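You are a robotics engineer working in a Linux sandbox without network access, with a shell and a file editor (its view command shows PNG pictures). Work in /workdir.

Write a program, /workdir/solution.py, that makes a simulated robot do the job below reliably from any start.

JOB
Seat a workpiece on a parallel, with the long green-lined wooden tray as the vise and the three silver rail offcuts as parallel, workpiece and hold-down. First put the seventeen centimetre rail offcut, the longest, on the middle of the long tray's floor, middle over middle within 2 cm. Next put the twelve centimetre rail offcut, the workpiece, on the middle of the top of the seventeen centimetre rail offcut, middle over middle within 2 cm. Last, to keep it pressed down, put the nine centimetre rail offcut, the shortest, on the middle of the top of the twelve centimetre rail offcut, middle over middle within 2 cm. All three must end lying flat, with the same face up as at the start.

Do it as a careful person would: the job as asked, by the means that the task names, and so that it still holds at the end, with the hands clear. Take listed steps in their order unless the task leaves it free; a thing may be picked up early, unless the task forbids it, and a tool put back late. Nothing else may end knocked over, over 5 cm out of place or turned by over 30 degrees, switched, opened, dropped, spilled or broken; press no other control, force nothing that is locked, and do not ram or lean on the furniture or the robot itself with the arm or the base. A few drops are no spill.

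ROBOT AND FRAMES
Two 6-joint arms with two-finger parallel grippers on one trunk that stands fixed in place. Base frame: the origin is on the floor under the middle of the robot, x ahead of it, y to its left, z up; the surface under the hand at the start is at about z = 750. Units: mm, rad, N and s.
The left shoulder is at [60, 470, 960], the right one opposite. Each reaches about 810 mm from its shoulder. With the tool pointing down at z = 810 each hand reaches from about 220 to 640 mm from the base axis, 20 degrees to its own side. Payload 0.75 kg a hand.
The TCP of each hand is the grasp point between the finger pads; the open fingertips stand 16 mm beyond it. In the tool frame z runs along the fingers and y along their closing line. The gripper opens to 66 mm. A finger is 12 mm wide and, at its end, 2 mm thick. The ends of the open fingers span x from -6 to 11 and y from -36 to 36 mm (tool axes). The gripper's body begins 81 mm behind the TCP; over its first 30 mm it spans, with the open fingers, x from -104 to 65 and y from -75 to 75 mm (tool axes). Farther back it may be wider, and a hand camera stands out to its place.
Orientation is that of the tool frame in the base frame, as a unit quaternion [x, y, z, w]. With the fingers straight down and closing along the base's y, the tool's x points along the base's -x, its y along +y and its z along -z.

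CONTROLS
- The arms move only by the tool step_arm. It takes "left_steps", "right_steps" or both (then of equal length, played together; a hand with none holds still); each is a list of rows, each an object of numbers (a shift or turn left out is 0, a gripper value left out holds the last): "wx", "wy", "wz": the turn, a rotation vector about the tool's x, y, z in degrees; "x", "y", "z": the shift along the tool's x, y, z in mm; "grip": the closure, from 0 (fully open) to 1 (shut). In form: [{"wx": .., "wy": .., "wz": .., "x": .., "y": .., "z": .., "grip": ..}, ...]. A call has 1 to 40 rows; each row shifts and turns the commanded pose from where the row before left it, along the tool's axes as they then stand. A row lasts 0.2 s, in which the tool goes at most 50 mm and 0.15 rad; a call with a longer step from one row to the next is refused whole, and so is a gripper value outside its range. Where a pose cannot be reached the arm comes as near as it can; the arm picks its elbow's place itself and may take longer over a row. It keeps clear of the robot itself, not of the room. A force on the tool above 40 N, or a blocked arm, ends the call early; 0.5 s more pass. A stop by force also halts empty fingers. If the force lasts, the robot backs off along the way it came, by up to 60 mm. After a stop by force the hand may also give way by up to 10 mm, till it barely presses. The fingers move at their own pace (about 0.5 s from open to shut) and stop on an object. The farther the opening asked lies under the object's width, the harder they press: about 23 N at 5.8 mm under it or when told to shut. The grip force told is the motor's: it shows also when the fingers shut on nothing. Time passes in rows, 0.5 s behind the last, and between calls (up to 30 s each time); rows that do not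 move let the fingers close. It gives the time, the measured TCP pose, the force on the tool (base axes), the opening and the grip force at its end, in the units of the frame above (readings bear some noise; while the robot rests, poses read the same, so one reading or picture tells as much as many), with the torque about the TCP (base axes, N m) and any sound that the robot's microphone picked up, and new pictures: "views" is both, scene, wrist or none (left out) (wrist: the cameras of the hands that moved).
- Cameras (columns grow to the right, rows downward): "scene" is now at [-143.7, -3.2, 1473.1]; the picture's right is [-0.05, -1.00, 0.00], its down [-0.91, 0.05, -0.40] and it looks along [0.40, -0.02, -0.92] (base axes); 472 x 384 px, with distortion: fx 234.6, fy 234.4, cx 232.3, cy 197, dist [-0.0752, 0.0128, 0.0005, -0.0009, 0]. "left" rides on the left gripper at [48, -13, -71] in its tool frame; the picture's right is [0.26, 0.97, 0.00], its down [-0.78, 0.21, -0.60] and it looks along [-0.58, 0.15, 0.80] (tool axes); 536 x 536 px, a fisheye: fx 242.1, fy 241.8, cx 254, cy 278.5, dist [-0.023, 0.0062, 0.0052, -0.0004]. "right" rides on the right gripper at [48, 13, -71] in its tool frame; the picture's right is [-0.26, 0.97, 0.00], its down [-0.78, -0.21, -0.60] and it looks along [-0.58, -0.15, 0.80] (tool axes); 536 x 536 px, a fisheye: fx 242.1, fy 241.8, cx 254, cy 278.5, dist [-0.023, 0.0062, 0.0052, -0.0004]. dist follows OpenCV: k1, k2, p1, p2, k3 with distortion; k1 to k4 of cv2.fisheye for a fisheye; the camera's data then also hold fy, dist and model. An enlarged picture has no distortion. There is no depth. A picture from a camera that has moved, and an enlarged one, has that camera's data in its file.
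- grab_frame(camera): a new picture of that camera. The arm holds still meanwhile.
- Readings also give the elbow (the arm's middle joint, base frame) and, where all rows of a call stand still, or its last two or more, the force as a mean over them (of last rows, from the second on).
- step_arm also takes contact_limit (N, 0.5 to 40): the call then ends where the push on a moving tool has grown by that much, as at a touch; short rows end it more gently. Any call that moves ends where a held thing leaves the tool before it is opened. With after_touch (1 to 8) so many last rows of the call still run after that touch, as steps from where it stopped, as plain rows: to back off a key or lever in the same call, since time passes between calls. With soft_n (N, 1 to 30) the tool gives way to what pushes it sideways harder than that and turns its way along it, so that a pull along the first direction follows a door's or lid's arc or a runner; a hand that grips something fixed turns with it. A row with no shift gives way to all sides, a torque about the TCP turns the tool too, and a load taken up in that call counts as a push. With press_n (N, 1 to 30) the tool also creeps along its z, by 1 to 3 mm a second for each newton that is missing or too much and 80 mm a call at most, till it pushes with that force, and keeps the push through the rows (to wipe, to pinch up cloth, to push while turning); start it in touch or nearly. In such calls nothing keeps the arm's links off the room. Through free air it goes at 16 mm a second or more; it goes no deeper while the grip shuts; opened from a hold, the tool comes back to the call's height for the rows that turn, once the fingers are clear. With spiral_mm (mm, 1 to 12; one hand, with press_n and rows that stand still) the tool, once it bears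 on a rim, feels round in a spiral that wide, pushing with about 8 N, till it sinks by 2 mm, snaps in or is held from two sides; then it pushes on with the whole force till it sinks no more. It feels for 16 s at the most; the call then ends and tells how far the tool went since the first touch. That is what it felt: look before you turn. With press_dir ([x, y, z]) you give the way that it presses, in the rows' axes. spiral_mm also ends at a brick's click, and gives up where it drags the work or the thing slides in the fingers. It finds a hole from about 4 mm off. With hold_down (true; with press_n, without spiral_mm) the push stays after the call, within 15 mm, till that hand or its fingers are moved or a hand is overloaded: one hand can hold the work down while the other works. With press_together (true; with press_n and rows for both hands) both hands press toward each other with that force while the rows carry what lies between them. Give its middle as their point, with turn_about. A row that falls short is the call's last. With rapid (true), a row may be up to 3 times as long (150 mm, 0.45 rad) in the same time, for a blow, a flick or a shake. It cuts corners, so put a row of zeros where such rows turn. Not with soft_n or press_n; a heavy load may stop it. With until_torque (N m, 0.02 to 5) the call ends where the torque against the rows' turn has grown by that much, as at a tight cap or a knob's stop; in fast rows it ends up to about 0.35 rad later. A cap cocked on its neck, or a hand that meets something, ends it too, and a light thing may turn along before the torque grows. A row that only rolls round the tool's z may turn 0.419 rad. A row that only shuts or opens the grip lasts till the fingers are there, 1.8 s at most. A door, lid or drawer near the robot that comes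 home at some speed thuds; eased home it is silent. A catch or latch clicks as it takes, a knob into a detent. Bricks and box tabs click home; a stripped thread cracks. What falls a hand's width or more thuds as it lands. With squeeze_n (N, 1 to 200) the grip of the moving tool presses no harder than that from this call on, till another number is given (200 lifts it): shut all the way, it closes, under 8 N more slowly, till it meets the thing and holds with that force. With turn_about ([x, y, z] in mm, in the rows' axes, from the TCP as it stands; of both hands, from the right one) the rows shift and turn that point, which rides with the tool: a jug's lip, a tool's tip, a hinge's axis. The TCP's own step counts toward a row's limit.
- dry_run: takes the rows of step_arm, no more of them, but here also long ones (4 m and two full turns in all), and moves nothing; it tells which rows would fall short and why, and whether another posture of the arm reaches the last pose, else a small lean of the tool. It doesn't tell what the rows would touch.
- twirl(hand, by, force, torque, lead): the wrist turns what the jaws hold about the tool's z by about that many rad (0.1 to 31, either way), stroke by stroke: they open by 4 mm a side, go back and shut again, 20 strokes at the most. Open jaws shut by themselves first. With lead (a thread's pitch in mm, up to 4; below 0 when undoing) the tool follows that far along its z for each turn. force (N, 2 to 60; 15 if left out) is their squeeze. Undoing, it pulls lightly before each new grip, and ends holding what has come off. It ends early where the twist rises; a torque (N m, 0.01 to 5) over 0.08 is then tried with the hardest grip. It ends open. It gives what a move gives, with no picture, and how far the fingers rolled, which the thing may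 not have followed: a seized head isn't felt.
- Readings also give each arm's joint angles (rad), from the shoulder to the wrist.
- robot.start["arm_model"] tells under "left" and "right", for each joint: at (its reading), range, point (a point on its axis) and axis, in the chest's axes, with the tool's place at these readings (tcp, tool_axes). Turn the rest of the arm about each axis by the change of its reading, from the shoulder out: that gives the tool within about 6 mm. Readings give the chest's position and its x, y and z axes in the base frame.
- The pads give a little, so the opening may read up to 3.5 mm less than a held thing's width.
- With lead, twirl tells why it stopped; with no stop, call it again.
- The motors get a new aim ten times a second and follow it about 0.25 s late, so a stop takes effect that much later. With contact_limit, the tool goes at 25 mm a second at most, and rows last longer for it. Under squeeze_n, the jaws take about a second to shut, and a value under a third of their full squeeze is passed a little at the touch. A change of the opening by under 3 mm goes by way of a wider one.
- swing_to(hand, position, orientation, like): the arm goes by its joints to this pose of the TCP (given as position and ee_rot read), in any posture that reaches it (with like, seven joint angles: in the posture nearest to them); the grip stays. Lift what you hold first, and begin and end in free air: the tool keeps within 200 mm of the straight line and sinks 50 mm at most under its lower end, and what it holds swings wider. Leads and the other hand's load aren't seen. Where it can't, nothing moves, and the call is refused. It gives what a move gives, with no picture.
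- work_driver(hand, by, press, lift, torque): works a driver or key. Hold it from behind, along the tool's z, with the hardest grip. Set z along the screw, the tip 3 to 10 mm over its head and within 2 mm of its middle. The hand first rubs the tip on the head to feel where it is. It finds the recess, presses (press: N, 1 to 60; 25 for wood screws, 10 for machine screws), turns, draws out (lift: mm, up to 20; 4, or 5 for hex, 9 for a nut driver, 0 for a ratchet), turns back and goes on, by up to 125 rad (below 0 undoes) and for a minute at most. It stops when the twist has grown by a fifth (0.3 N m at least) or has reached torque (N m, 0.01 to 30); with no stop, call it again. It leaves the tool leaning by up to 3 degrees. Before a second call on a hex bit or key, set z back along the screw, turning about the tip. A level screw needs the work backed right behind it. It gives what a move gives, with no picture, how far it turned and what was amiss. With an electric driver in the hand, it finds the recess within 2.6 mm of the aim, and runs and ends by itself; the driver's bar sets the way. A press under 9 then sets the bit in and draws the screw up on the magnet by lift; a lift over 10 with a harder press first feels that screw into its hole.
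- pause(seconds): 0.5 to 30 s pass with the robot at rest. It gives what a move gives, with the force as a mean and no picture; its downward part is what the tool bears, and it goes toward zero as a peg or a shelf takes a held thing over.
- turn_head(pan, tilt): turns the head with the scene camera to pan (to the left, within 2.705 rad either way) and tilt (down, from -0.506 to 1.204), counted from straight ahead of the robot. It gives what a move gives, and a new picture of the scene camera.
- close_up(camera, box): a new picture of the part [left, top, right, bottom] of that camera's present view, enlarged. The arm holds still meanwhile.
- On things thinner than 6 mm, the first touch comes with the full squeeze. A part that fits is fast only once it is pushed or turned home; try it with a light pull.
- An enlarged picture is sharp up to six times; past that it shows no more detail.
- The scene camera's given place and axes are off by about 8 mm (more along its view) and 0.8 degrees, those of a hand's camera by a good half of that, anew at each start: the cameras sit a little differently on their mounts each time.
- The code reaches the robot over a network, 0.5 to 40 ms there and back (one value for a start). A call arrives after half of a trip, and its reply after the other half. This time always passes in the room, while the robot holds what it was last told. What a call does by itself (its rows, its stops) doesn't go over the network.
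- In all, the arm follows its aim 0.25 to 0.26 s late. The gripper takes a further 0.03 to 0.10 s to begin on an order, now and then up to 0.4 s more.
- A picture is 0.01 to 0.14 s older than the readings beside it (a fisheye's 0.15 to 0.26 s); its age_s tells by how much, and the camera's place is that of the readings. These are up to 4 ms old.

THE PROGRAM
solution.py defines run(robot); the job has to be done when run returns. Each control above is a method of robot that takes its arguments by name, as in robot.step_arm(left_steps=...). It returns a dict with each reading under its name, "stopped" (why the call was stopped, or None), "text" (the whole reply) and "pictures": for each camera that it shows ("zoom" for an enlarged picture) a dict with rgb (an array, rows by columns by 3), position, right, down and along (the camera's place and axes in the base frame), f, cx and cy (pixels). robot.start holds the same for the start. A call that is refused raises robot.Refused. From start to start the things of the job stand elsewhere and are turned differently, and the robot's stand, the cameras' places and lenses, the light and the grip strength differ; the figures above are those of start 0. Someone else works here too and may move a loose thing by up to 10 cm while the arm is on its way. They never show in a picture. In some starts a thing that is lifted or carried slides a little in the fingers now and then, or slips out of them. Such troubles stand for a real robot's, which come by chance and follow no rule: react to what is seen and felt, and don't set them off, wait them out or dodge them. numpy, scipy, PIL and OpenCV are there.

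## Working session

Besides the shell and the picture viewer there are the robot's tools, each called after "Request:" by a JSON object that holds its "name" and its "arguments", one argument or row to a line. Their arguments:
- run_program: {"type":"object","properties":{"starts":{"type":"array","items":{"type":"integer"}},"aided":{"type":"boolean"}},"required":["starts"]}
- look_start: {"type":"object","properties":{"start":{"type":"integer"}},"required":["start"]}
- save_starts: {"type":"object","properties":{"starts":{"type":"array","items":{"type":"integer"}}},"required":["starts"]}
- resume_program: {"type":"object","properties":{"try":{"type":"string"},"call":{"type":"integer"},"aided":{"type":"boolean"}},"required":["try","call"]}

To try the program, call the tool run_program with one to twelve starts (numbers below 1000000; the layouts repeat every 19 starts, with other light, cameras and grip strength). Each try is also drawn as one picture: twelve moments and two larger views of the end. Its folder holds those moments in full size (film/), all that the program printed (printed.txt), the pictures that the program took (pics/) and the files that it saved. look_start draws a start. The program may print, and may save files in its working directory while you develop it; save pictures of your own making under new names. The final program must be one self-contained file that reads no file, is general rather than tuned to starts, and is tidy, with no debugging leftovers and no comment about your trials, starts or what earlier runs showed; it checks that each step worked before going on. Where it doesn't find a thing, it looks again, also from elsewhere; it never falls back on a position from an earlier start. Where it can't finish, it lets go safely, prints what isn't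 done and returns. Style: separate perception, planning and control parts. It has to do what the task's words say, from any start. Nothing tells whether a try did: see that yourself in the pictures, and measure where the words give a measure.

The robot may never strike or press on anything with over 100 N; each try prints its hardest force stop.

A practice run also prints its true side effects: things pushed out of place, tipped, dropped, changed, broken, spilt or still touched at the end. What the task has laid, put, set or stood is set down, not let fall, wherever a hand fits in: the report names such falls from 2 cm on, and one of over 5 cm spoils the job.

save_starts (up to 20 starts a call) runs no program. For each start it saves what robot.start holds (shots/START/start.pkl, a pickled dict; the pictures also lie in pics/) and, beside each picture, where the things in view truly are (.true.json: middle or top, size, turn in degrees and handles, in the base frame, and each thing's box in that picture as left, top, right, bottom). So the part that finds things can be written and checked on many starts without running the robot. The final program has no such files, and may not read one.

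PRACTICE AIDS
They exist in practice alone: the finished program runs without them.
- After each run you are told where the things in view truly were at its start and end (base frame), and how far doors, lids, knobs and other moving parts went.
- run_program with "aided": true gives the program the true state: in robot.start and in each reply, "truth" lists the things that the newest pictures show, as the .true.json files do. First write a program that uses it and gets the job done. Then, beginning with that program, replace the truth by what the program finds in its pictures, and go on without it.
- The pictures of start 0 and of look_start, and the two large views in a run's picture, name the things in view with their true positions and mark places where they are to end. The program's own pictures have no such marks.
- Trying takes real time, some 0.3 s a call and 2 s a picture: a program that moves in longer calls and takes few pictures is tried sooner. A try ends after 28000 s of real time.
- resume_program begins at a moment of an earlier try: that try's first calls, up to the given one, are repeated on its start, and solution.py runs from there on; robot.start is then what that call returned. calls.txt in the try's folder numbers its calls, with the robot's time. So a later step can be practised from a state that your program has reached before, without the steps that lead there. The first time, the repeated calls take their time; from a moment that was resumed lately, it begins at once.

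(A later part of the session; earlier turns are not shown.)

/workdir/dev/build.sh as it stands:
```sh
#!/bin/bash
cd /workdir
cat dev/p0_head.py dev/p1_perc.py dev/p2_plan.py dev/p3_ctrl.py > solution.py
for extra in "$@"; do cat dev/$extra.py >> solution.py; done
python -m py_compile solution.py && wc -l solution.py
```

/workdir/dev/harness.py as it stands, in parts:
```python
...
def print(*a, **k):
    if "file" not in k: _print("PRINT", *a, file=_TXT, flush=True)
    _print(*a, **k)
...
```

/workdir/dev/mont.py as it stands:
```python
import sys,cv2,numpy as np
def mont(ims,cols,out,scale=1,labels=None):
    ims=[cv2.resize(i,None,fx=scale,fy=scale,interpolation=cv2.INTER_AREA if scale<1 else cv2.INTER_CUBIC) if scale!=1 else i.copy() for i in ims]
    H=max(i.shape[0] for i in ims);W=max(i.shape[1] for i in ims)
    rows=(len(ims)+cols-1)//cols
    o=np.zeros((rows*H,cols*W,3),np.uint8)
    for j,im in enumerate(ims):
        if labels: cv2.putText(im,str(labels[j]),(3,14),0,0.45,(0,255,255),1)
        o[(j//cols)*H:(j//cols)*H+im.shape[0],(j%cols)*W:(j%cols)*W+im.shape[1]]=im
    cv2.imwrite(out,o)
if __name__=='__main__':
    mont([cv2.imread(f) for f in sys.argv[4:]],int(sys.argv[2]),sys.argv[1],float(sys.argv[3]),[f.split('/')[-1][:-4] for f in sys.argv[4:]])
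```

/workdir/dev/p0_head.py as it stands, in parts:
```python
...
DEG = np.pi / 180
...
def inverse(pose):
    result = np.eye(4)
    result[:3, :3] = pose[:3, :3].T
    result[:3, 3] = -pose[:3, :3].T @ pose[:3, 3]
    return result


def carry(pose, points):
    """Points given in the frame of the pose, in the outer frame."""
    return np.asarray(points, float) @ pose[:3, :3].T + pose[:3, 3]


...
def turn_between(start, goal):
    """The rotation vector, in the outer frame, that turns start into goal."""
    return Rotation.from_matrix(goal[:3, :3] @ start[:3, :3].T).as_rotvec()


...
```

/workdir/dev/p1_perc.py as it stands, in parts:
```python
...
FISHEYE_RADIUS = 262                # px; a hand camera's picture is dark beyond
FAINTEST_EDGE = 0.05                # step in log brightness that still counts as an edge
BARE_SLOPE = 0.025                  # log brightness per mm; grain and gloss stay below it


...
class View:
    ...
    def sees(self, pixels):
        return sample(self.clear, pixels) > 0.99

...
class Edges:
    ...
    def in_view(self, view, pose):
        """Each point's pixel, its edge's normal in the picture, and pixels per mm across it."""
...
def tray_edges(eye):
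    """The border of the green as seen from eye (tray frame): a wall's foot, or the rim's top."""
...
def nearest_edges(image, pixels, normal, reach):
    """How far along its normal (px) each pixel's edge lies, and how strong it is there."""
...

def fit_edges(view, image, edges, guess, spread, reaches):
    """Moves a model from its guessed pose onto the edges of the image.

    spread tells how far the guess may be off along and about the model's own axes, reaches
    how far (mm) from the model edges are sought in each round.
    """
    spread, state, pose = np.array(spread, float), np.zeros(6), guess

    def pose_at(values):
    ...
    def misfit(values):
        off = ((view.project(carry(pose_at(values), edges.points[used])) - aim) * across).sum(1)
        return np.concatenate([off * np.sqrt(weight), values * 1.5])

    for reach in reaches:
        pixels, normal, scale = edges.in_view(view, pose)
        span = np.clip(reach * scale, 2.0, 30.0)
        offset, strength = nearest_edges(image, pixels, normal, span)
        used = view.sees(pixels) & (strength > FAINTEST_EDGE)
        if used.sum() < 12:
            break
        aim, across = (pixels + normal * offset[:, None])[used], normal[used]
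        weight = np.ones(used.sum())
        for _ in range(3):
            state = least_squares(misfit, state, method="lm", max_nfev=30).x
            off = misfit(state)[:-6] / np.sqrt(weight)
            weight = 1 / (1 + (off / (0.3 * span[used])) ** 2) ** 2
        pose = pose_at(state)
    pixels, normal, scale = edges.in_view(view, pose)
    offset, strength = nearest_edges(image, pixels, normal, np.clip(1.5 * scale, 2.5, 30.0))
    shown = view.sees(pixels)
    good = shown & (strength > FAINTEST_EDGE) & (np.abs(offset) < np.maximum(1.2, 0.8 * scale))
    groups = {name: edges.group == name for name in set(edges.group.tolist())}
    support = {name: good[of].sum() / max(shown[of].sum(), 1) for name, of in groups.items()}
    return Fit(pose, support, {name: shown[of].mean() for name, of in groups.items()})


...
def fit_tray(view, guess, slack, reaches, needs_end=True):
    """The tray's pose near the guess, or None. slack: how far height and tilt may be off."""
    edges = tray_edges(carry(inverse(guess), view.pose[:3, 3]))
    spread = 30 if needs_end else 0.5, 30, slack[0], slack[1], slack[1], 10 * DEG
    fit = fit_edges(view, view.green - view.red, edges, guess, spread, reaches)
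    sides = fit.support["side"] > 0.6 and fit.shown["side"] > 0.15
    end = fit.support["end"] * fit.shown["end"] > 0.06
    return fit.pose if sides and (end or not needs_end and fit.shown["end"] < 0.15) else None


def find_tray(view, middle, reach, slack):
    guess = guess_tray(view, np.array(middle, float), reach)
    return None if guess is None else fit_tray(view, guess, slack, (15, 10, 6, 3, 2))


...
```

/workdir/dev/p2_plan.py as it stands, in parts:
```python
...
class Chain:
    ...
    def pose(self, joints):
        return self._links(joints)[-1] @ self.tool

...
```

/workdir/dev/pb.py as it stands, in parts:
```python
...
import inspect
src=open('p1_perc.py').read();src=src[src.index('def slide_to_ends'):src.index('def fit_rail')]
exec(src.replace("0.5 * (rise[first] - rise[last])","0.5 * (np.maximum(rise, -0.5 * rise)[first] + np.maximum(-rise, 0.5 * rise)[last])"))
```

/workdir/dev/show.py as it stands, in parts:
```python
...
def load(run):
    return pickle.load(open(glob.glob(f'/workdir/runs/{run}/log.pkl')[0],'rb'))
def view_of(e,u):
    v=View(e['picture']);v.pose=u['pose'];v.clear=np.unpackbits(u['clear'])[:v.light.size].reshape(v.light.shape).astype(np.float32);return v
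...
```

View /workdir/dev/a.png

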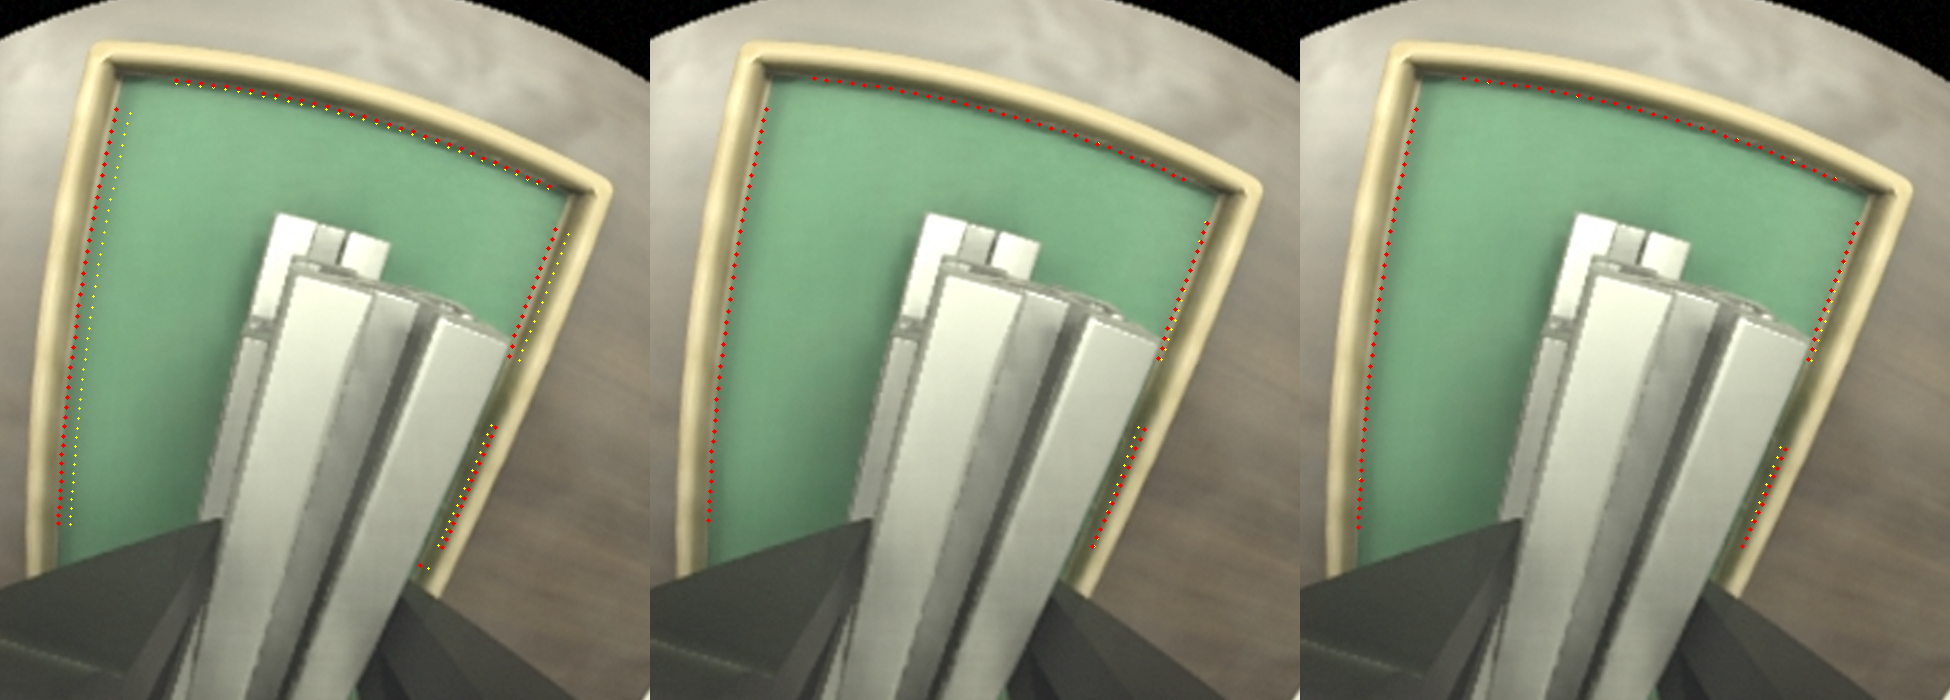

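```bash
cd /workdir/dev && cat > t14.py <<'EOF'
from show import *
runs=sorted(p.split('/')[-2] for p in glob.glob('/workdir/runs/0*/log.pkl') if p.split('/')[-2]>='009')
for run in runs:
    L=load(run);rows=[]
    for i,e in enumerate(L[:60]):
        for u in e['uses']:
            if u['kind']!='tray' or u['result'] is None: continue
            v=view_of(e,u);P=u['result'];edges=tray_edges(carry(inverse(P),v.pose[:3,3]))
            px,nr,sc=edges.in_view(v,P)
            off,st=nearest_edges(v.green-v.red,px,nr,np.clip(2*sc,2.5,30))
            ok=v.sees(px)&(st>0.02)
            if run=='013_start1' and i==35: print(np.round(st[ok]*100).astype(int))
            q=np.percentile(st[ok],[5,50,95]);rows.append((v.fisheye,*q,q[0]/q[1]))
    R=np.array(rows,float)
    if len(R):
        H=R[R[:,0]==1];S=R[R[:,0]==0]
        print(run,len(H),'hand p5min %.2f medmin %.2f medmax %.2f ratio min %.2f'%(H[:,1].min(),H[:,2].min(),H[:,2].max(),H[:,4].min()) if len(H) else '', 'head',np.round(S[:,1:]*100).astype(int).tolist()[:1])
EOF
python t14.py
```

```text
009_start0 12 hand p5min 0.14 medmin 0.18 medmax 0.21 ratio min 0.75 head [[16, 21, 25, 78]]
009_start4 9 hand p5min 0.16 medmin 0.20 medmax 0.21 ratio min 0.80 head [[16, 21, 25, 80]]
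011_start0 15 hand p5min 0.07 medmin 0.18 medmax 0.21 ratio min 0.38 head [[16, 21, 25, 77]]
011_start16 0  head [[18, 23, 27, 77]]
011_start2 4 hand p5min 0.13 medmin 0.19 medmax 0.20 ratio min 0.67 head [[18, 22, 26, 80]]
012_start0 13 hand p5min 0.08 medmin 0.18 medmax 0.21 ratio min 0.46 head [[16, 21, 25, 77]]
012_start16 5 hand p5min 0.16 medmin 0.19 medmax 0.20 ratio min 0.83 head [[18, 23, 27, 78]]
012_start18 18 hand p5min 0.14 medmin 0.17 medmax 0.21 ratio min 0.68 head [[18, 23, 26, 80]]
012_start2 15 hand p5min 0.10 medmin 0.18 medmax 0.21 ratio min 0.53 head [[18, 22, 26, 82]]
012_start9 16 hand p5min 0.11 medmin 0.18 medmax 0.22 ratio min 0.49 head [[18, 22, 26, 80]]
[20 20 20 21 22 21 20 22 22 21 20 22 23 21 21 20 21 19 18 19 19 20 19 19 17 16 17 18 19 17 17 17  4  5  4  5  6  6  6  6  6  6  6  5  6  6  6  3  4  4  3  3  4  5  6 12 19 19 20 20 20 19 19 20 20 20
 20 20 19 19 20 19 20 19 20 20 19 19 19 20 21 21 21 22 22 21 22 23 21 22 20 20 20 20 21 22 23 22 23 22 21 21 20 20 20 20 21 21]
013_start1 12 hand p5min 0.04 medmin 0.17 medmax 0.21 ratio min 0.20 head [[19, 22, 25, 86]]
013_start10 16 hand p5min 0.11 medmin 0.18 medmax 0.22 ratio min 0.48 head [[18, 22, 25, 81]]
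013_start12 10 hand p5min 0.15 medmin 0.17 medmax 0.19 ratio min 0.88 head [[18, 22, 26, 84]]
013_start16 14 hand p5min 0.09 medmin 0.17 medmax 0.22 ratio min 0.45 head [[18, 23, 27, 77]]
013_start17 13 hand p5min 0.14 medmin 0.17 medmax 0.20 ratio min 0.75 head [[17, 22, 25, 75]]
013_start3 13 hand p5min 0.12 medmin 0.18 medmax 0.20 ratio min 0.64 head [[18, 22, 25, 84]]
```

```bash
cd /workdir/dev && python - <<'EOF'
s=open('p1_perc.py').read()
s=s.replace('''FAINTEST_EDGE = 0.05                # step in log brightness that still counts as an edge
''','''FAINTEST_EDGE = 0.05                # step in log brightness that still counts as an edge
FAINTEST_LINING = 0.09              # step to the tray's green; a wall's shade stays below it
''')
s=s.replace("def fit_edges(view, image, edges, guess, spread, reaches):","def fit_edges(view, image, edges, guess, spread, reaches, faintest=FAINTEST_EDGE):")
s=s.replace("used = view.sees(pixels) & (strength > FAINTEST_EDGE)","used = view.sees(pixels) & (strength > faintest)")
s=s.replace("good = shown & (strength > FAINTEST_EDGE) &","good = shown & (strength > faintest) &")
s=s.replace("fit = fit_edges(view, view.green - view.red, edges, guess, spread, reaches)","fit = fit_edges(view, view.green - view.red, edges, guess, spread, reaches, FAINTEST_LINING)")
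open('p1_perc.py','w').write(s)
EOF
cat > t15.py <<'EOF'
from show import *
runs=sorted(p.split('/')[-2] for p in glob.glob('/workdir/runs/0*/log.pkl') if p.split('/')[-2]>='012')
for run in runs:
    L=load(run);sups=[]
    for i,e in enumerate(L[:60]):
        for u in e['uses']:
            if u['kind']!='tray': continue
            v=view_of(e,u);g=u['guess'];edges=tray_edges(carry(inverse(g),v.pose[:3,3]))
            sp=(30,30,8,3*DEG,3*DEG,10*DEG) if v.fisheye else (30,30,10,.3*DEG,.3*DEG,10*DEG)
            re=(10,6,3,2) if v.fisheye else (15,10,6,3,2)
            a,b=(fit_edges(v,v.green-v.red,edges,g,sp,re,f) for f in(.05,FAINTEST_LINING))
            d=np.linalg.norm(a.pose[:3,3]-b.pose[:3,3]);t=np.degrees(np.linalg.norm(turn_between(a.pose,b.pose)))
            sups.append(b.support['side'])
            if d>1 or t>.7 or b.support['side']<.9: print(run,i,v.fisheye,u['result'] is not None,'d %.1f t %.1f'%(d,t),'sup %.2f -> %.2f'%(a.support['side'],b.support['side']),'end %.2f/%.2f'%(b.support['end'],b.shown['end']),b.pose[:3,3],np.degrees(turn_between(g,b.pose)))
EOF
python t15.py
```

```text
012_start16 1 False True d 0.0 t 0.0 sup 0.83 -> 0.83 end 1.00/1.00 [344.8 -53.  761.2] [ 0.  -0.5  0.8]
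012_start16 11 False True d 0.0 t 0.0 sup 0.84 -> 0.84 end 1.00/1.00 [344.5 -52.9 761.7] [ 0.  -0.5  0.9]
012_start16 22 False True d 0.0 t 0.0 sup 0.81 -> 0.81 end 1.00/1.00 [344.7 -53.  761.4] [ 0.  -0.5  0.8]
012_start16 29 False True d 0.0 t 0.0 sup 0.83 -> 0.83 end 1.00/1.00 [344.6 -53.  761.5] [ 0.  -0.5  0.8]
012_start16 36 False True d 0.0 t 0.0 sup 0.83 -> 0.83 end 1.00/1.00 [344.7 -53.  761.4] [ 0.  -0.5  0.8]
012_start16 46 False True d 0.0 t 0.0 sup 0.83 -> 0.83 end 1.00/1.00 [344.7 -53.  761.2] [ 0.  -0.5 -0.7]
012_start16 54 False True d 0.0 t 0.0 sup 0.83 -> 0.83 end 1.00/1.00 [344.7 -53.  761.4] [ 0.  -0.5  0.8]
012_start18 38 True False d 0.0 t 0.0 sup 0.00 -> 0.00 end 0.89/1.00 [544.3  42.9 755.3] [ 0.4  1.  -0.5]
012_start2 4 True False d 0.0 t 0.0 sup 0.00 -> 0.00 end 0.87/0.95 [475.4 -26.7 752.9] [-0.1 -1.6  0.8]
012_start2 35 False True d 0.0 t 0.0 sup 0.71 -> 0.70 end 1.00/1.00 [475.4 -18.  752.6] [ 0.  -0.2 -0.3]
012_start9 34 False False d 0.0 t 0.0 sup 0.57 -> 0.57 end 1.00/1.00 [434.9 -32.  770.9] [ 0.  -0.2  0.6]
012_start9 35 False False d 0.0 t 0.0 sup 0.53 -> 0.51 end 0.53/0.73 [505.5 -96.2 754.5] [0.  0.  0.6]
012_start9 36 False False d 0.0 t 0.0 sup 0.17 -> 0.16 end 0.38/1.00 [454.6 258.  754.6] [ 0.  -0.   1.3]
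012_start9 38 True False d 0.0 t 0.0 sup 0.00 -> 0.00 end 0.91/1.00 [431.6 -40.  755.7] [0.2 1.5 1.1]
013_start1 35 True True d 9.1 t 5.8 sup 0.66 -> 1.00 end 1.00/0.50 [332.8 -30.3 755. ] [-0.2 -0.  -0.2]
013_start10 38 False False d 0.0 t 0.0 sup 0.56 -> 0.56 end 1.00/1.00 [469.8  78.2 760.9] [-0.  -0.1  0.1]
013_start10 40 False True d 0.0 t 0.0 sup 0.68 -> 0.68 end 1.00/0.50 [467.5  77.4 763.8] [ 0.  -0.1 -4.5]
013_start12 11 True False d 0.0 t 0.0 sup 0.00 -> 0.00 end 0.96/0.84 [433.  -36.1 755. ] [0.2 0.3 1. ]
013_start12 33 True False d 0.0 t 0.0 sup 0.00 -> 0.00 end 0.96/0.81 [433.1 -35.9 754.8] [0.2 0.9 1. ]
013_start12 40 True False d 0.0 t 0.0 sup 0.00 -> 0.00 end 0.96/0.83 [432.9 -36.2 754.1] [0.1 0.7 0.8]
013_start12 47 True False d 0.0 t 0.0 sup 0.00 -> 0.00 end 0.96/0.81 [432.9 -35.1 754.9] [0.2 0.8 1. ]
013_start12 54 True False d 0.0 t 0.0 sup 0.00 -> 0.00 end 0.96/0.80 [433.  -35.7 754.7] [0.2 0.6 1. ]
013_start16 1 False True d 0.0 t 0.0 sup 0.84 -> 0.84 end 1.00/1.00 [344.7 -52.9 761.4] [ 0.  -0.5  0.8]
013_start17 4 True False d 0.0 t 0.0 sup 0.00 -> 0.00 end 0.93/0.84 [390.4  10.3 756. ] [-0.4  2.4 -2.1]
```

```bash
cd /workdir/dev && cat > t16.py <<'EOF'
from show import *
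ims=[]
for run,i in(('012_start9',34),('013_start10',38),('012_start16',1),('012_start2',35)):
    e=load(run)[i];u=[u for u in e['uses'] if u['kind']=='tray'][0];v=view_of(e,u);g=u['guess']
    edges=tray_edges(carry(inverse(g),v.pose[:3,3]))
    f=fit_edges(v,v.green-v.red,edges,g,(30,30,10,.3*DEG,.3*DEG,10*DEG),(15,10,6,3,2),FAINTEST_LINING)
    S=2.5;im=cv2.resize((255*(e['picture']['rgb'][...,::-1]/255)**0.7).astype(np.uint8),None,fx=S,fy=S,interpolation=cv2.INTER_CUBIC)
    px,nr,sc=edges.in_view(v,f.pose)
    off,st=nearest_edges(v.green-v.red,px,nr,np.clip(1.5*sc,2.5,30))
    good=(st>FAINTEST_LINING)&(np.abs(off)<np.maximum(1.2,.8*sc))
    for p,ok in zip(px,good): cv2.circle(im,tuple(((p+.5)*S).astype(int).tolist()),2,(0,255,255) if ok else (0,0,255),-1)
    c=(px.mean(0)*S).astype(int);im=cv2.copyMakeBorder(im,400,400,400,400,0);ims.append(im[c[1]:c[1]+800,c[0]:c[0]+800]);print(e['picture']['rgb'].shape,sc.mean())
cv2.imwrite('a.png',cv2.resize(np.vstack([np.hstack(ims[:2]),np.hstack(ims[2:])]),None,fx=.8,fy=.8,interpolation=cv2.INTER_AREA))
EOF
python t16.py
```

```text
(383, 472, 3) 0.7177183548954097
(383, 472, 3) 0.6844551286093475
(383, 472, 3) 0.785251693307718
(383, 472, 3) 0.6814914606685688
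```

View /workdir/dev/a.png

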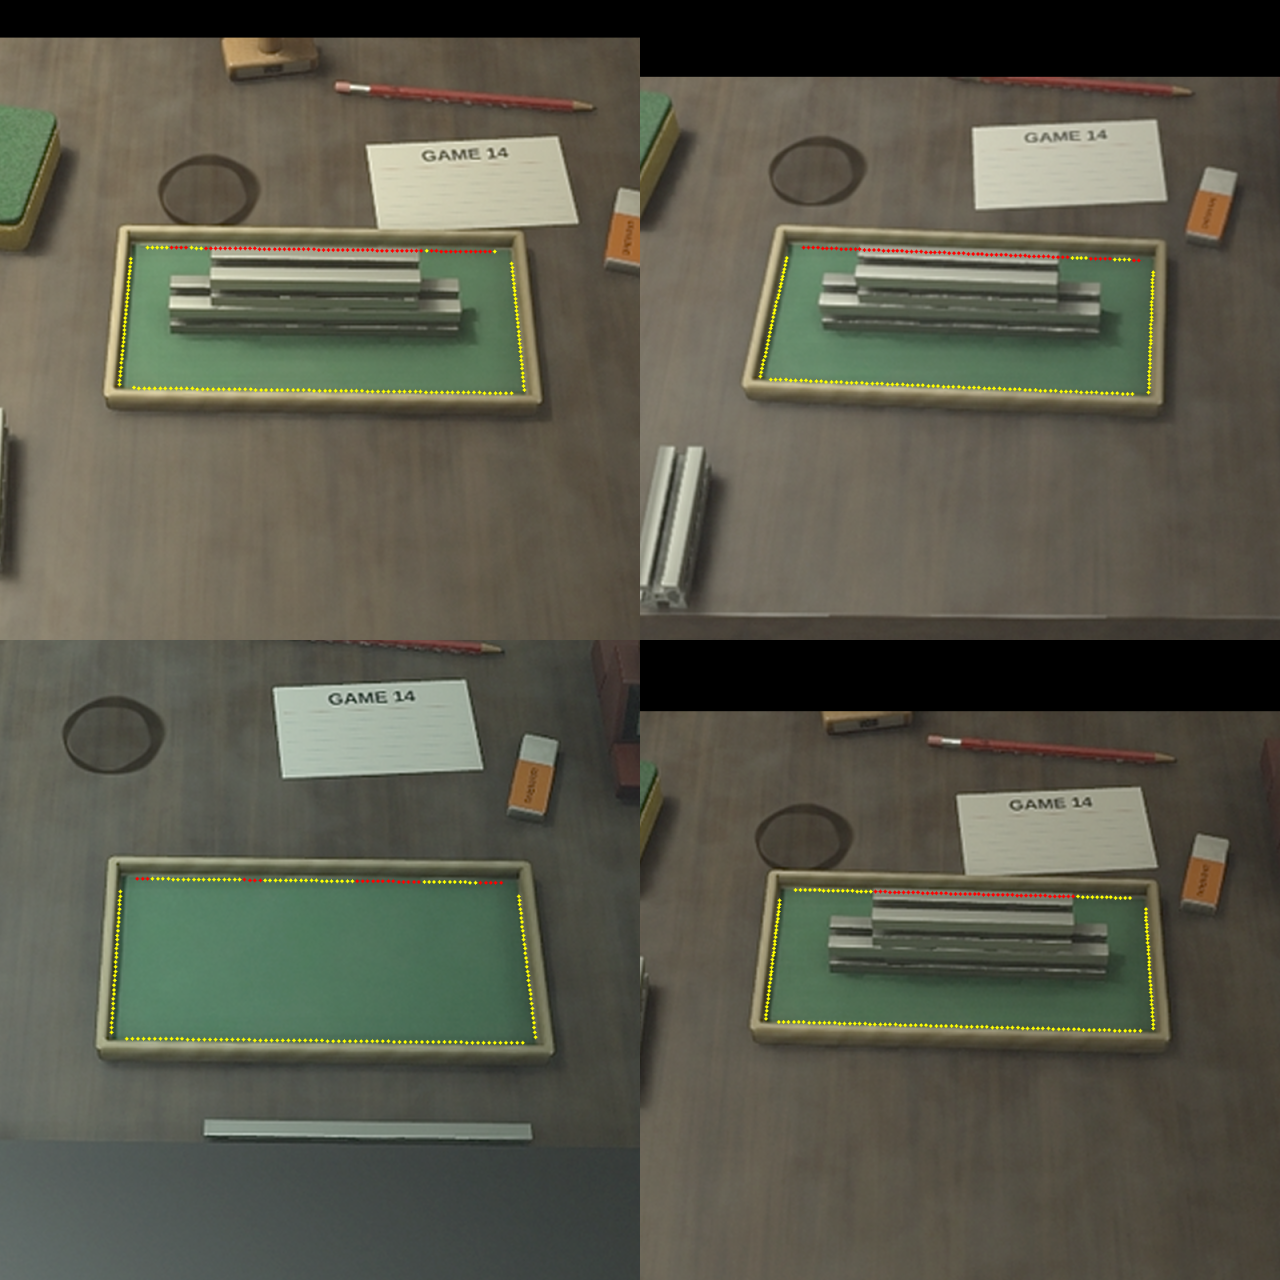

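```bash
cd /workdir/dev && python - <<'EOF'
s=open('p1_perc.py').read()
old=s[s.index('    sides = fit.support["side"] > 0.6 and'):s.index('def find_tray')]
new='''    ends = fit.support["end"] * fit.shown["end"]
    sides = fit.shown["side"] > 0.15 and fit.support["side"] > 0.65 - ends / 5
    return fit.pose if sides and (ends > 0.06 or not needs_end and fit.shown["end"] < 0.15) else None


'''
s=s.replace(old,new)
s=s.replace('''    """The tray's pose near the guess, or None. slack: how far height and tilt may be off."""
''','''    """The tray's pose near the guess, or None. slack: how far height and tilt may be off.

    The stack may hide much of one side; the ends then make up for it.
    """
''')
open('p1_perc.py','w').write(s)
EOF
./build.sh harness
```

```text
1421 solution.py
```

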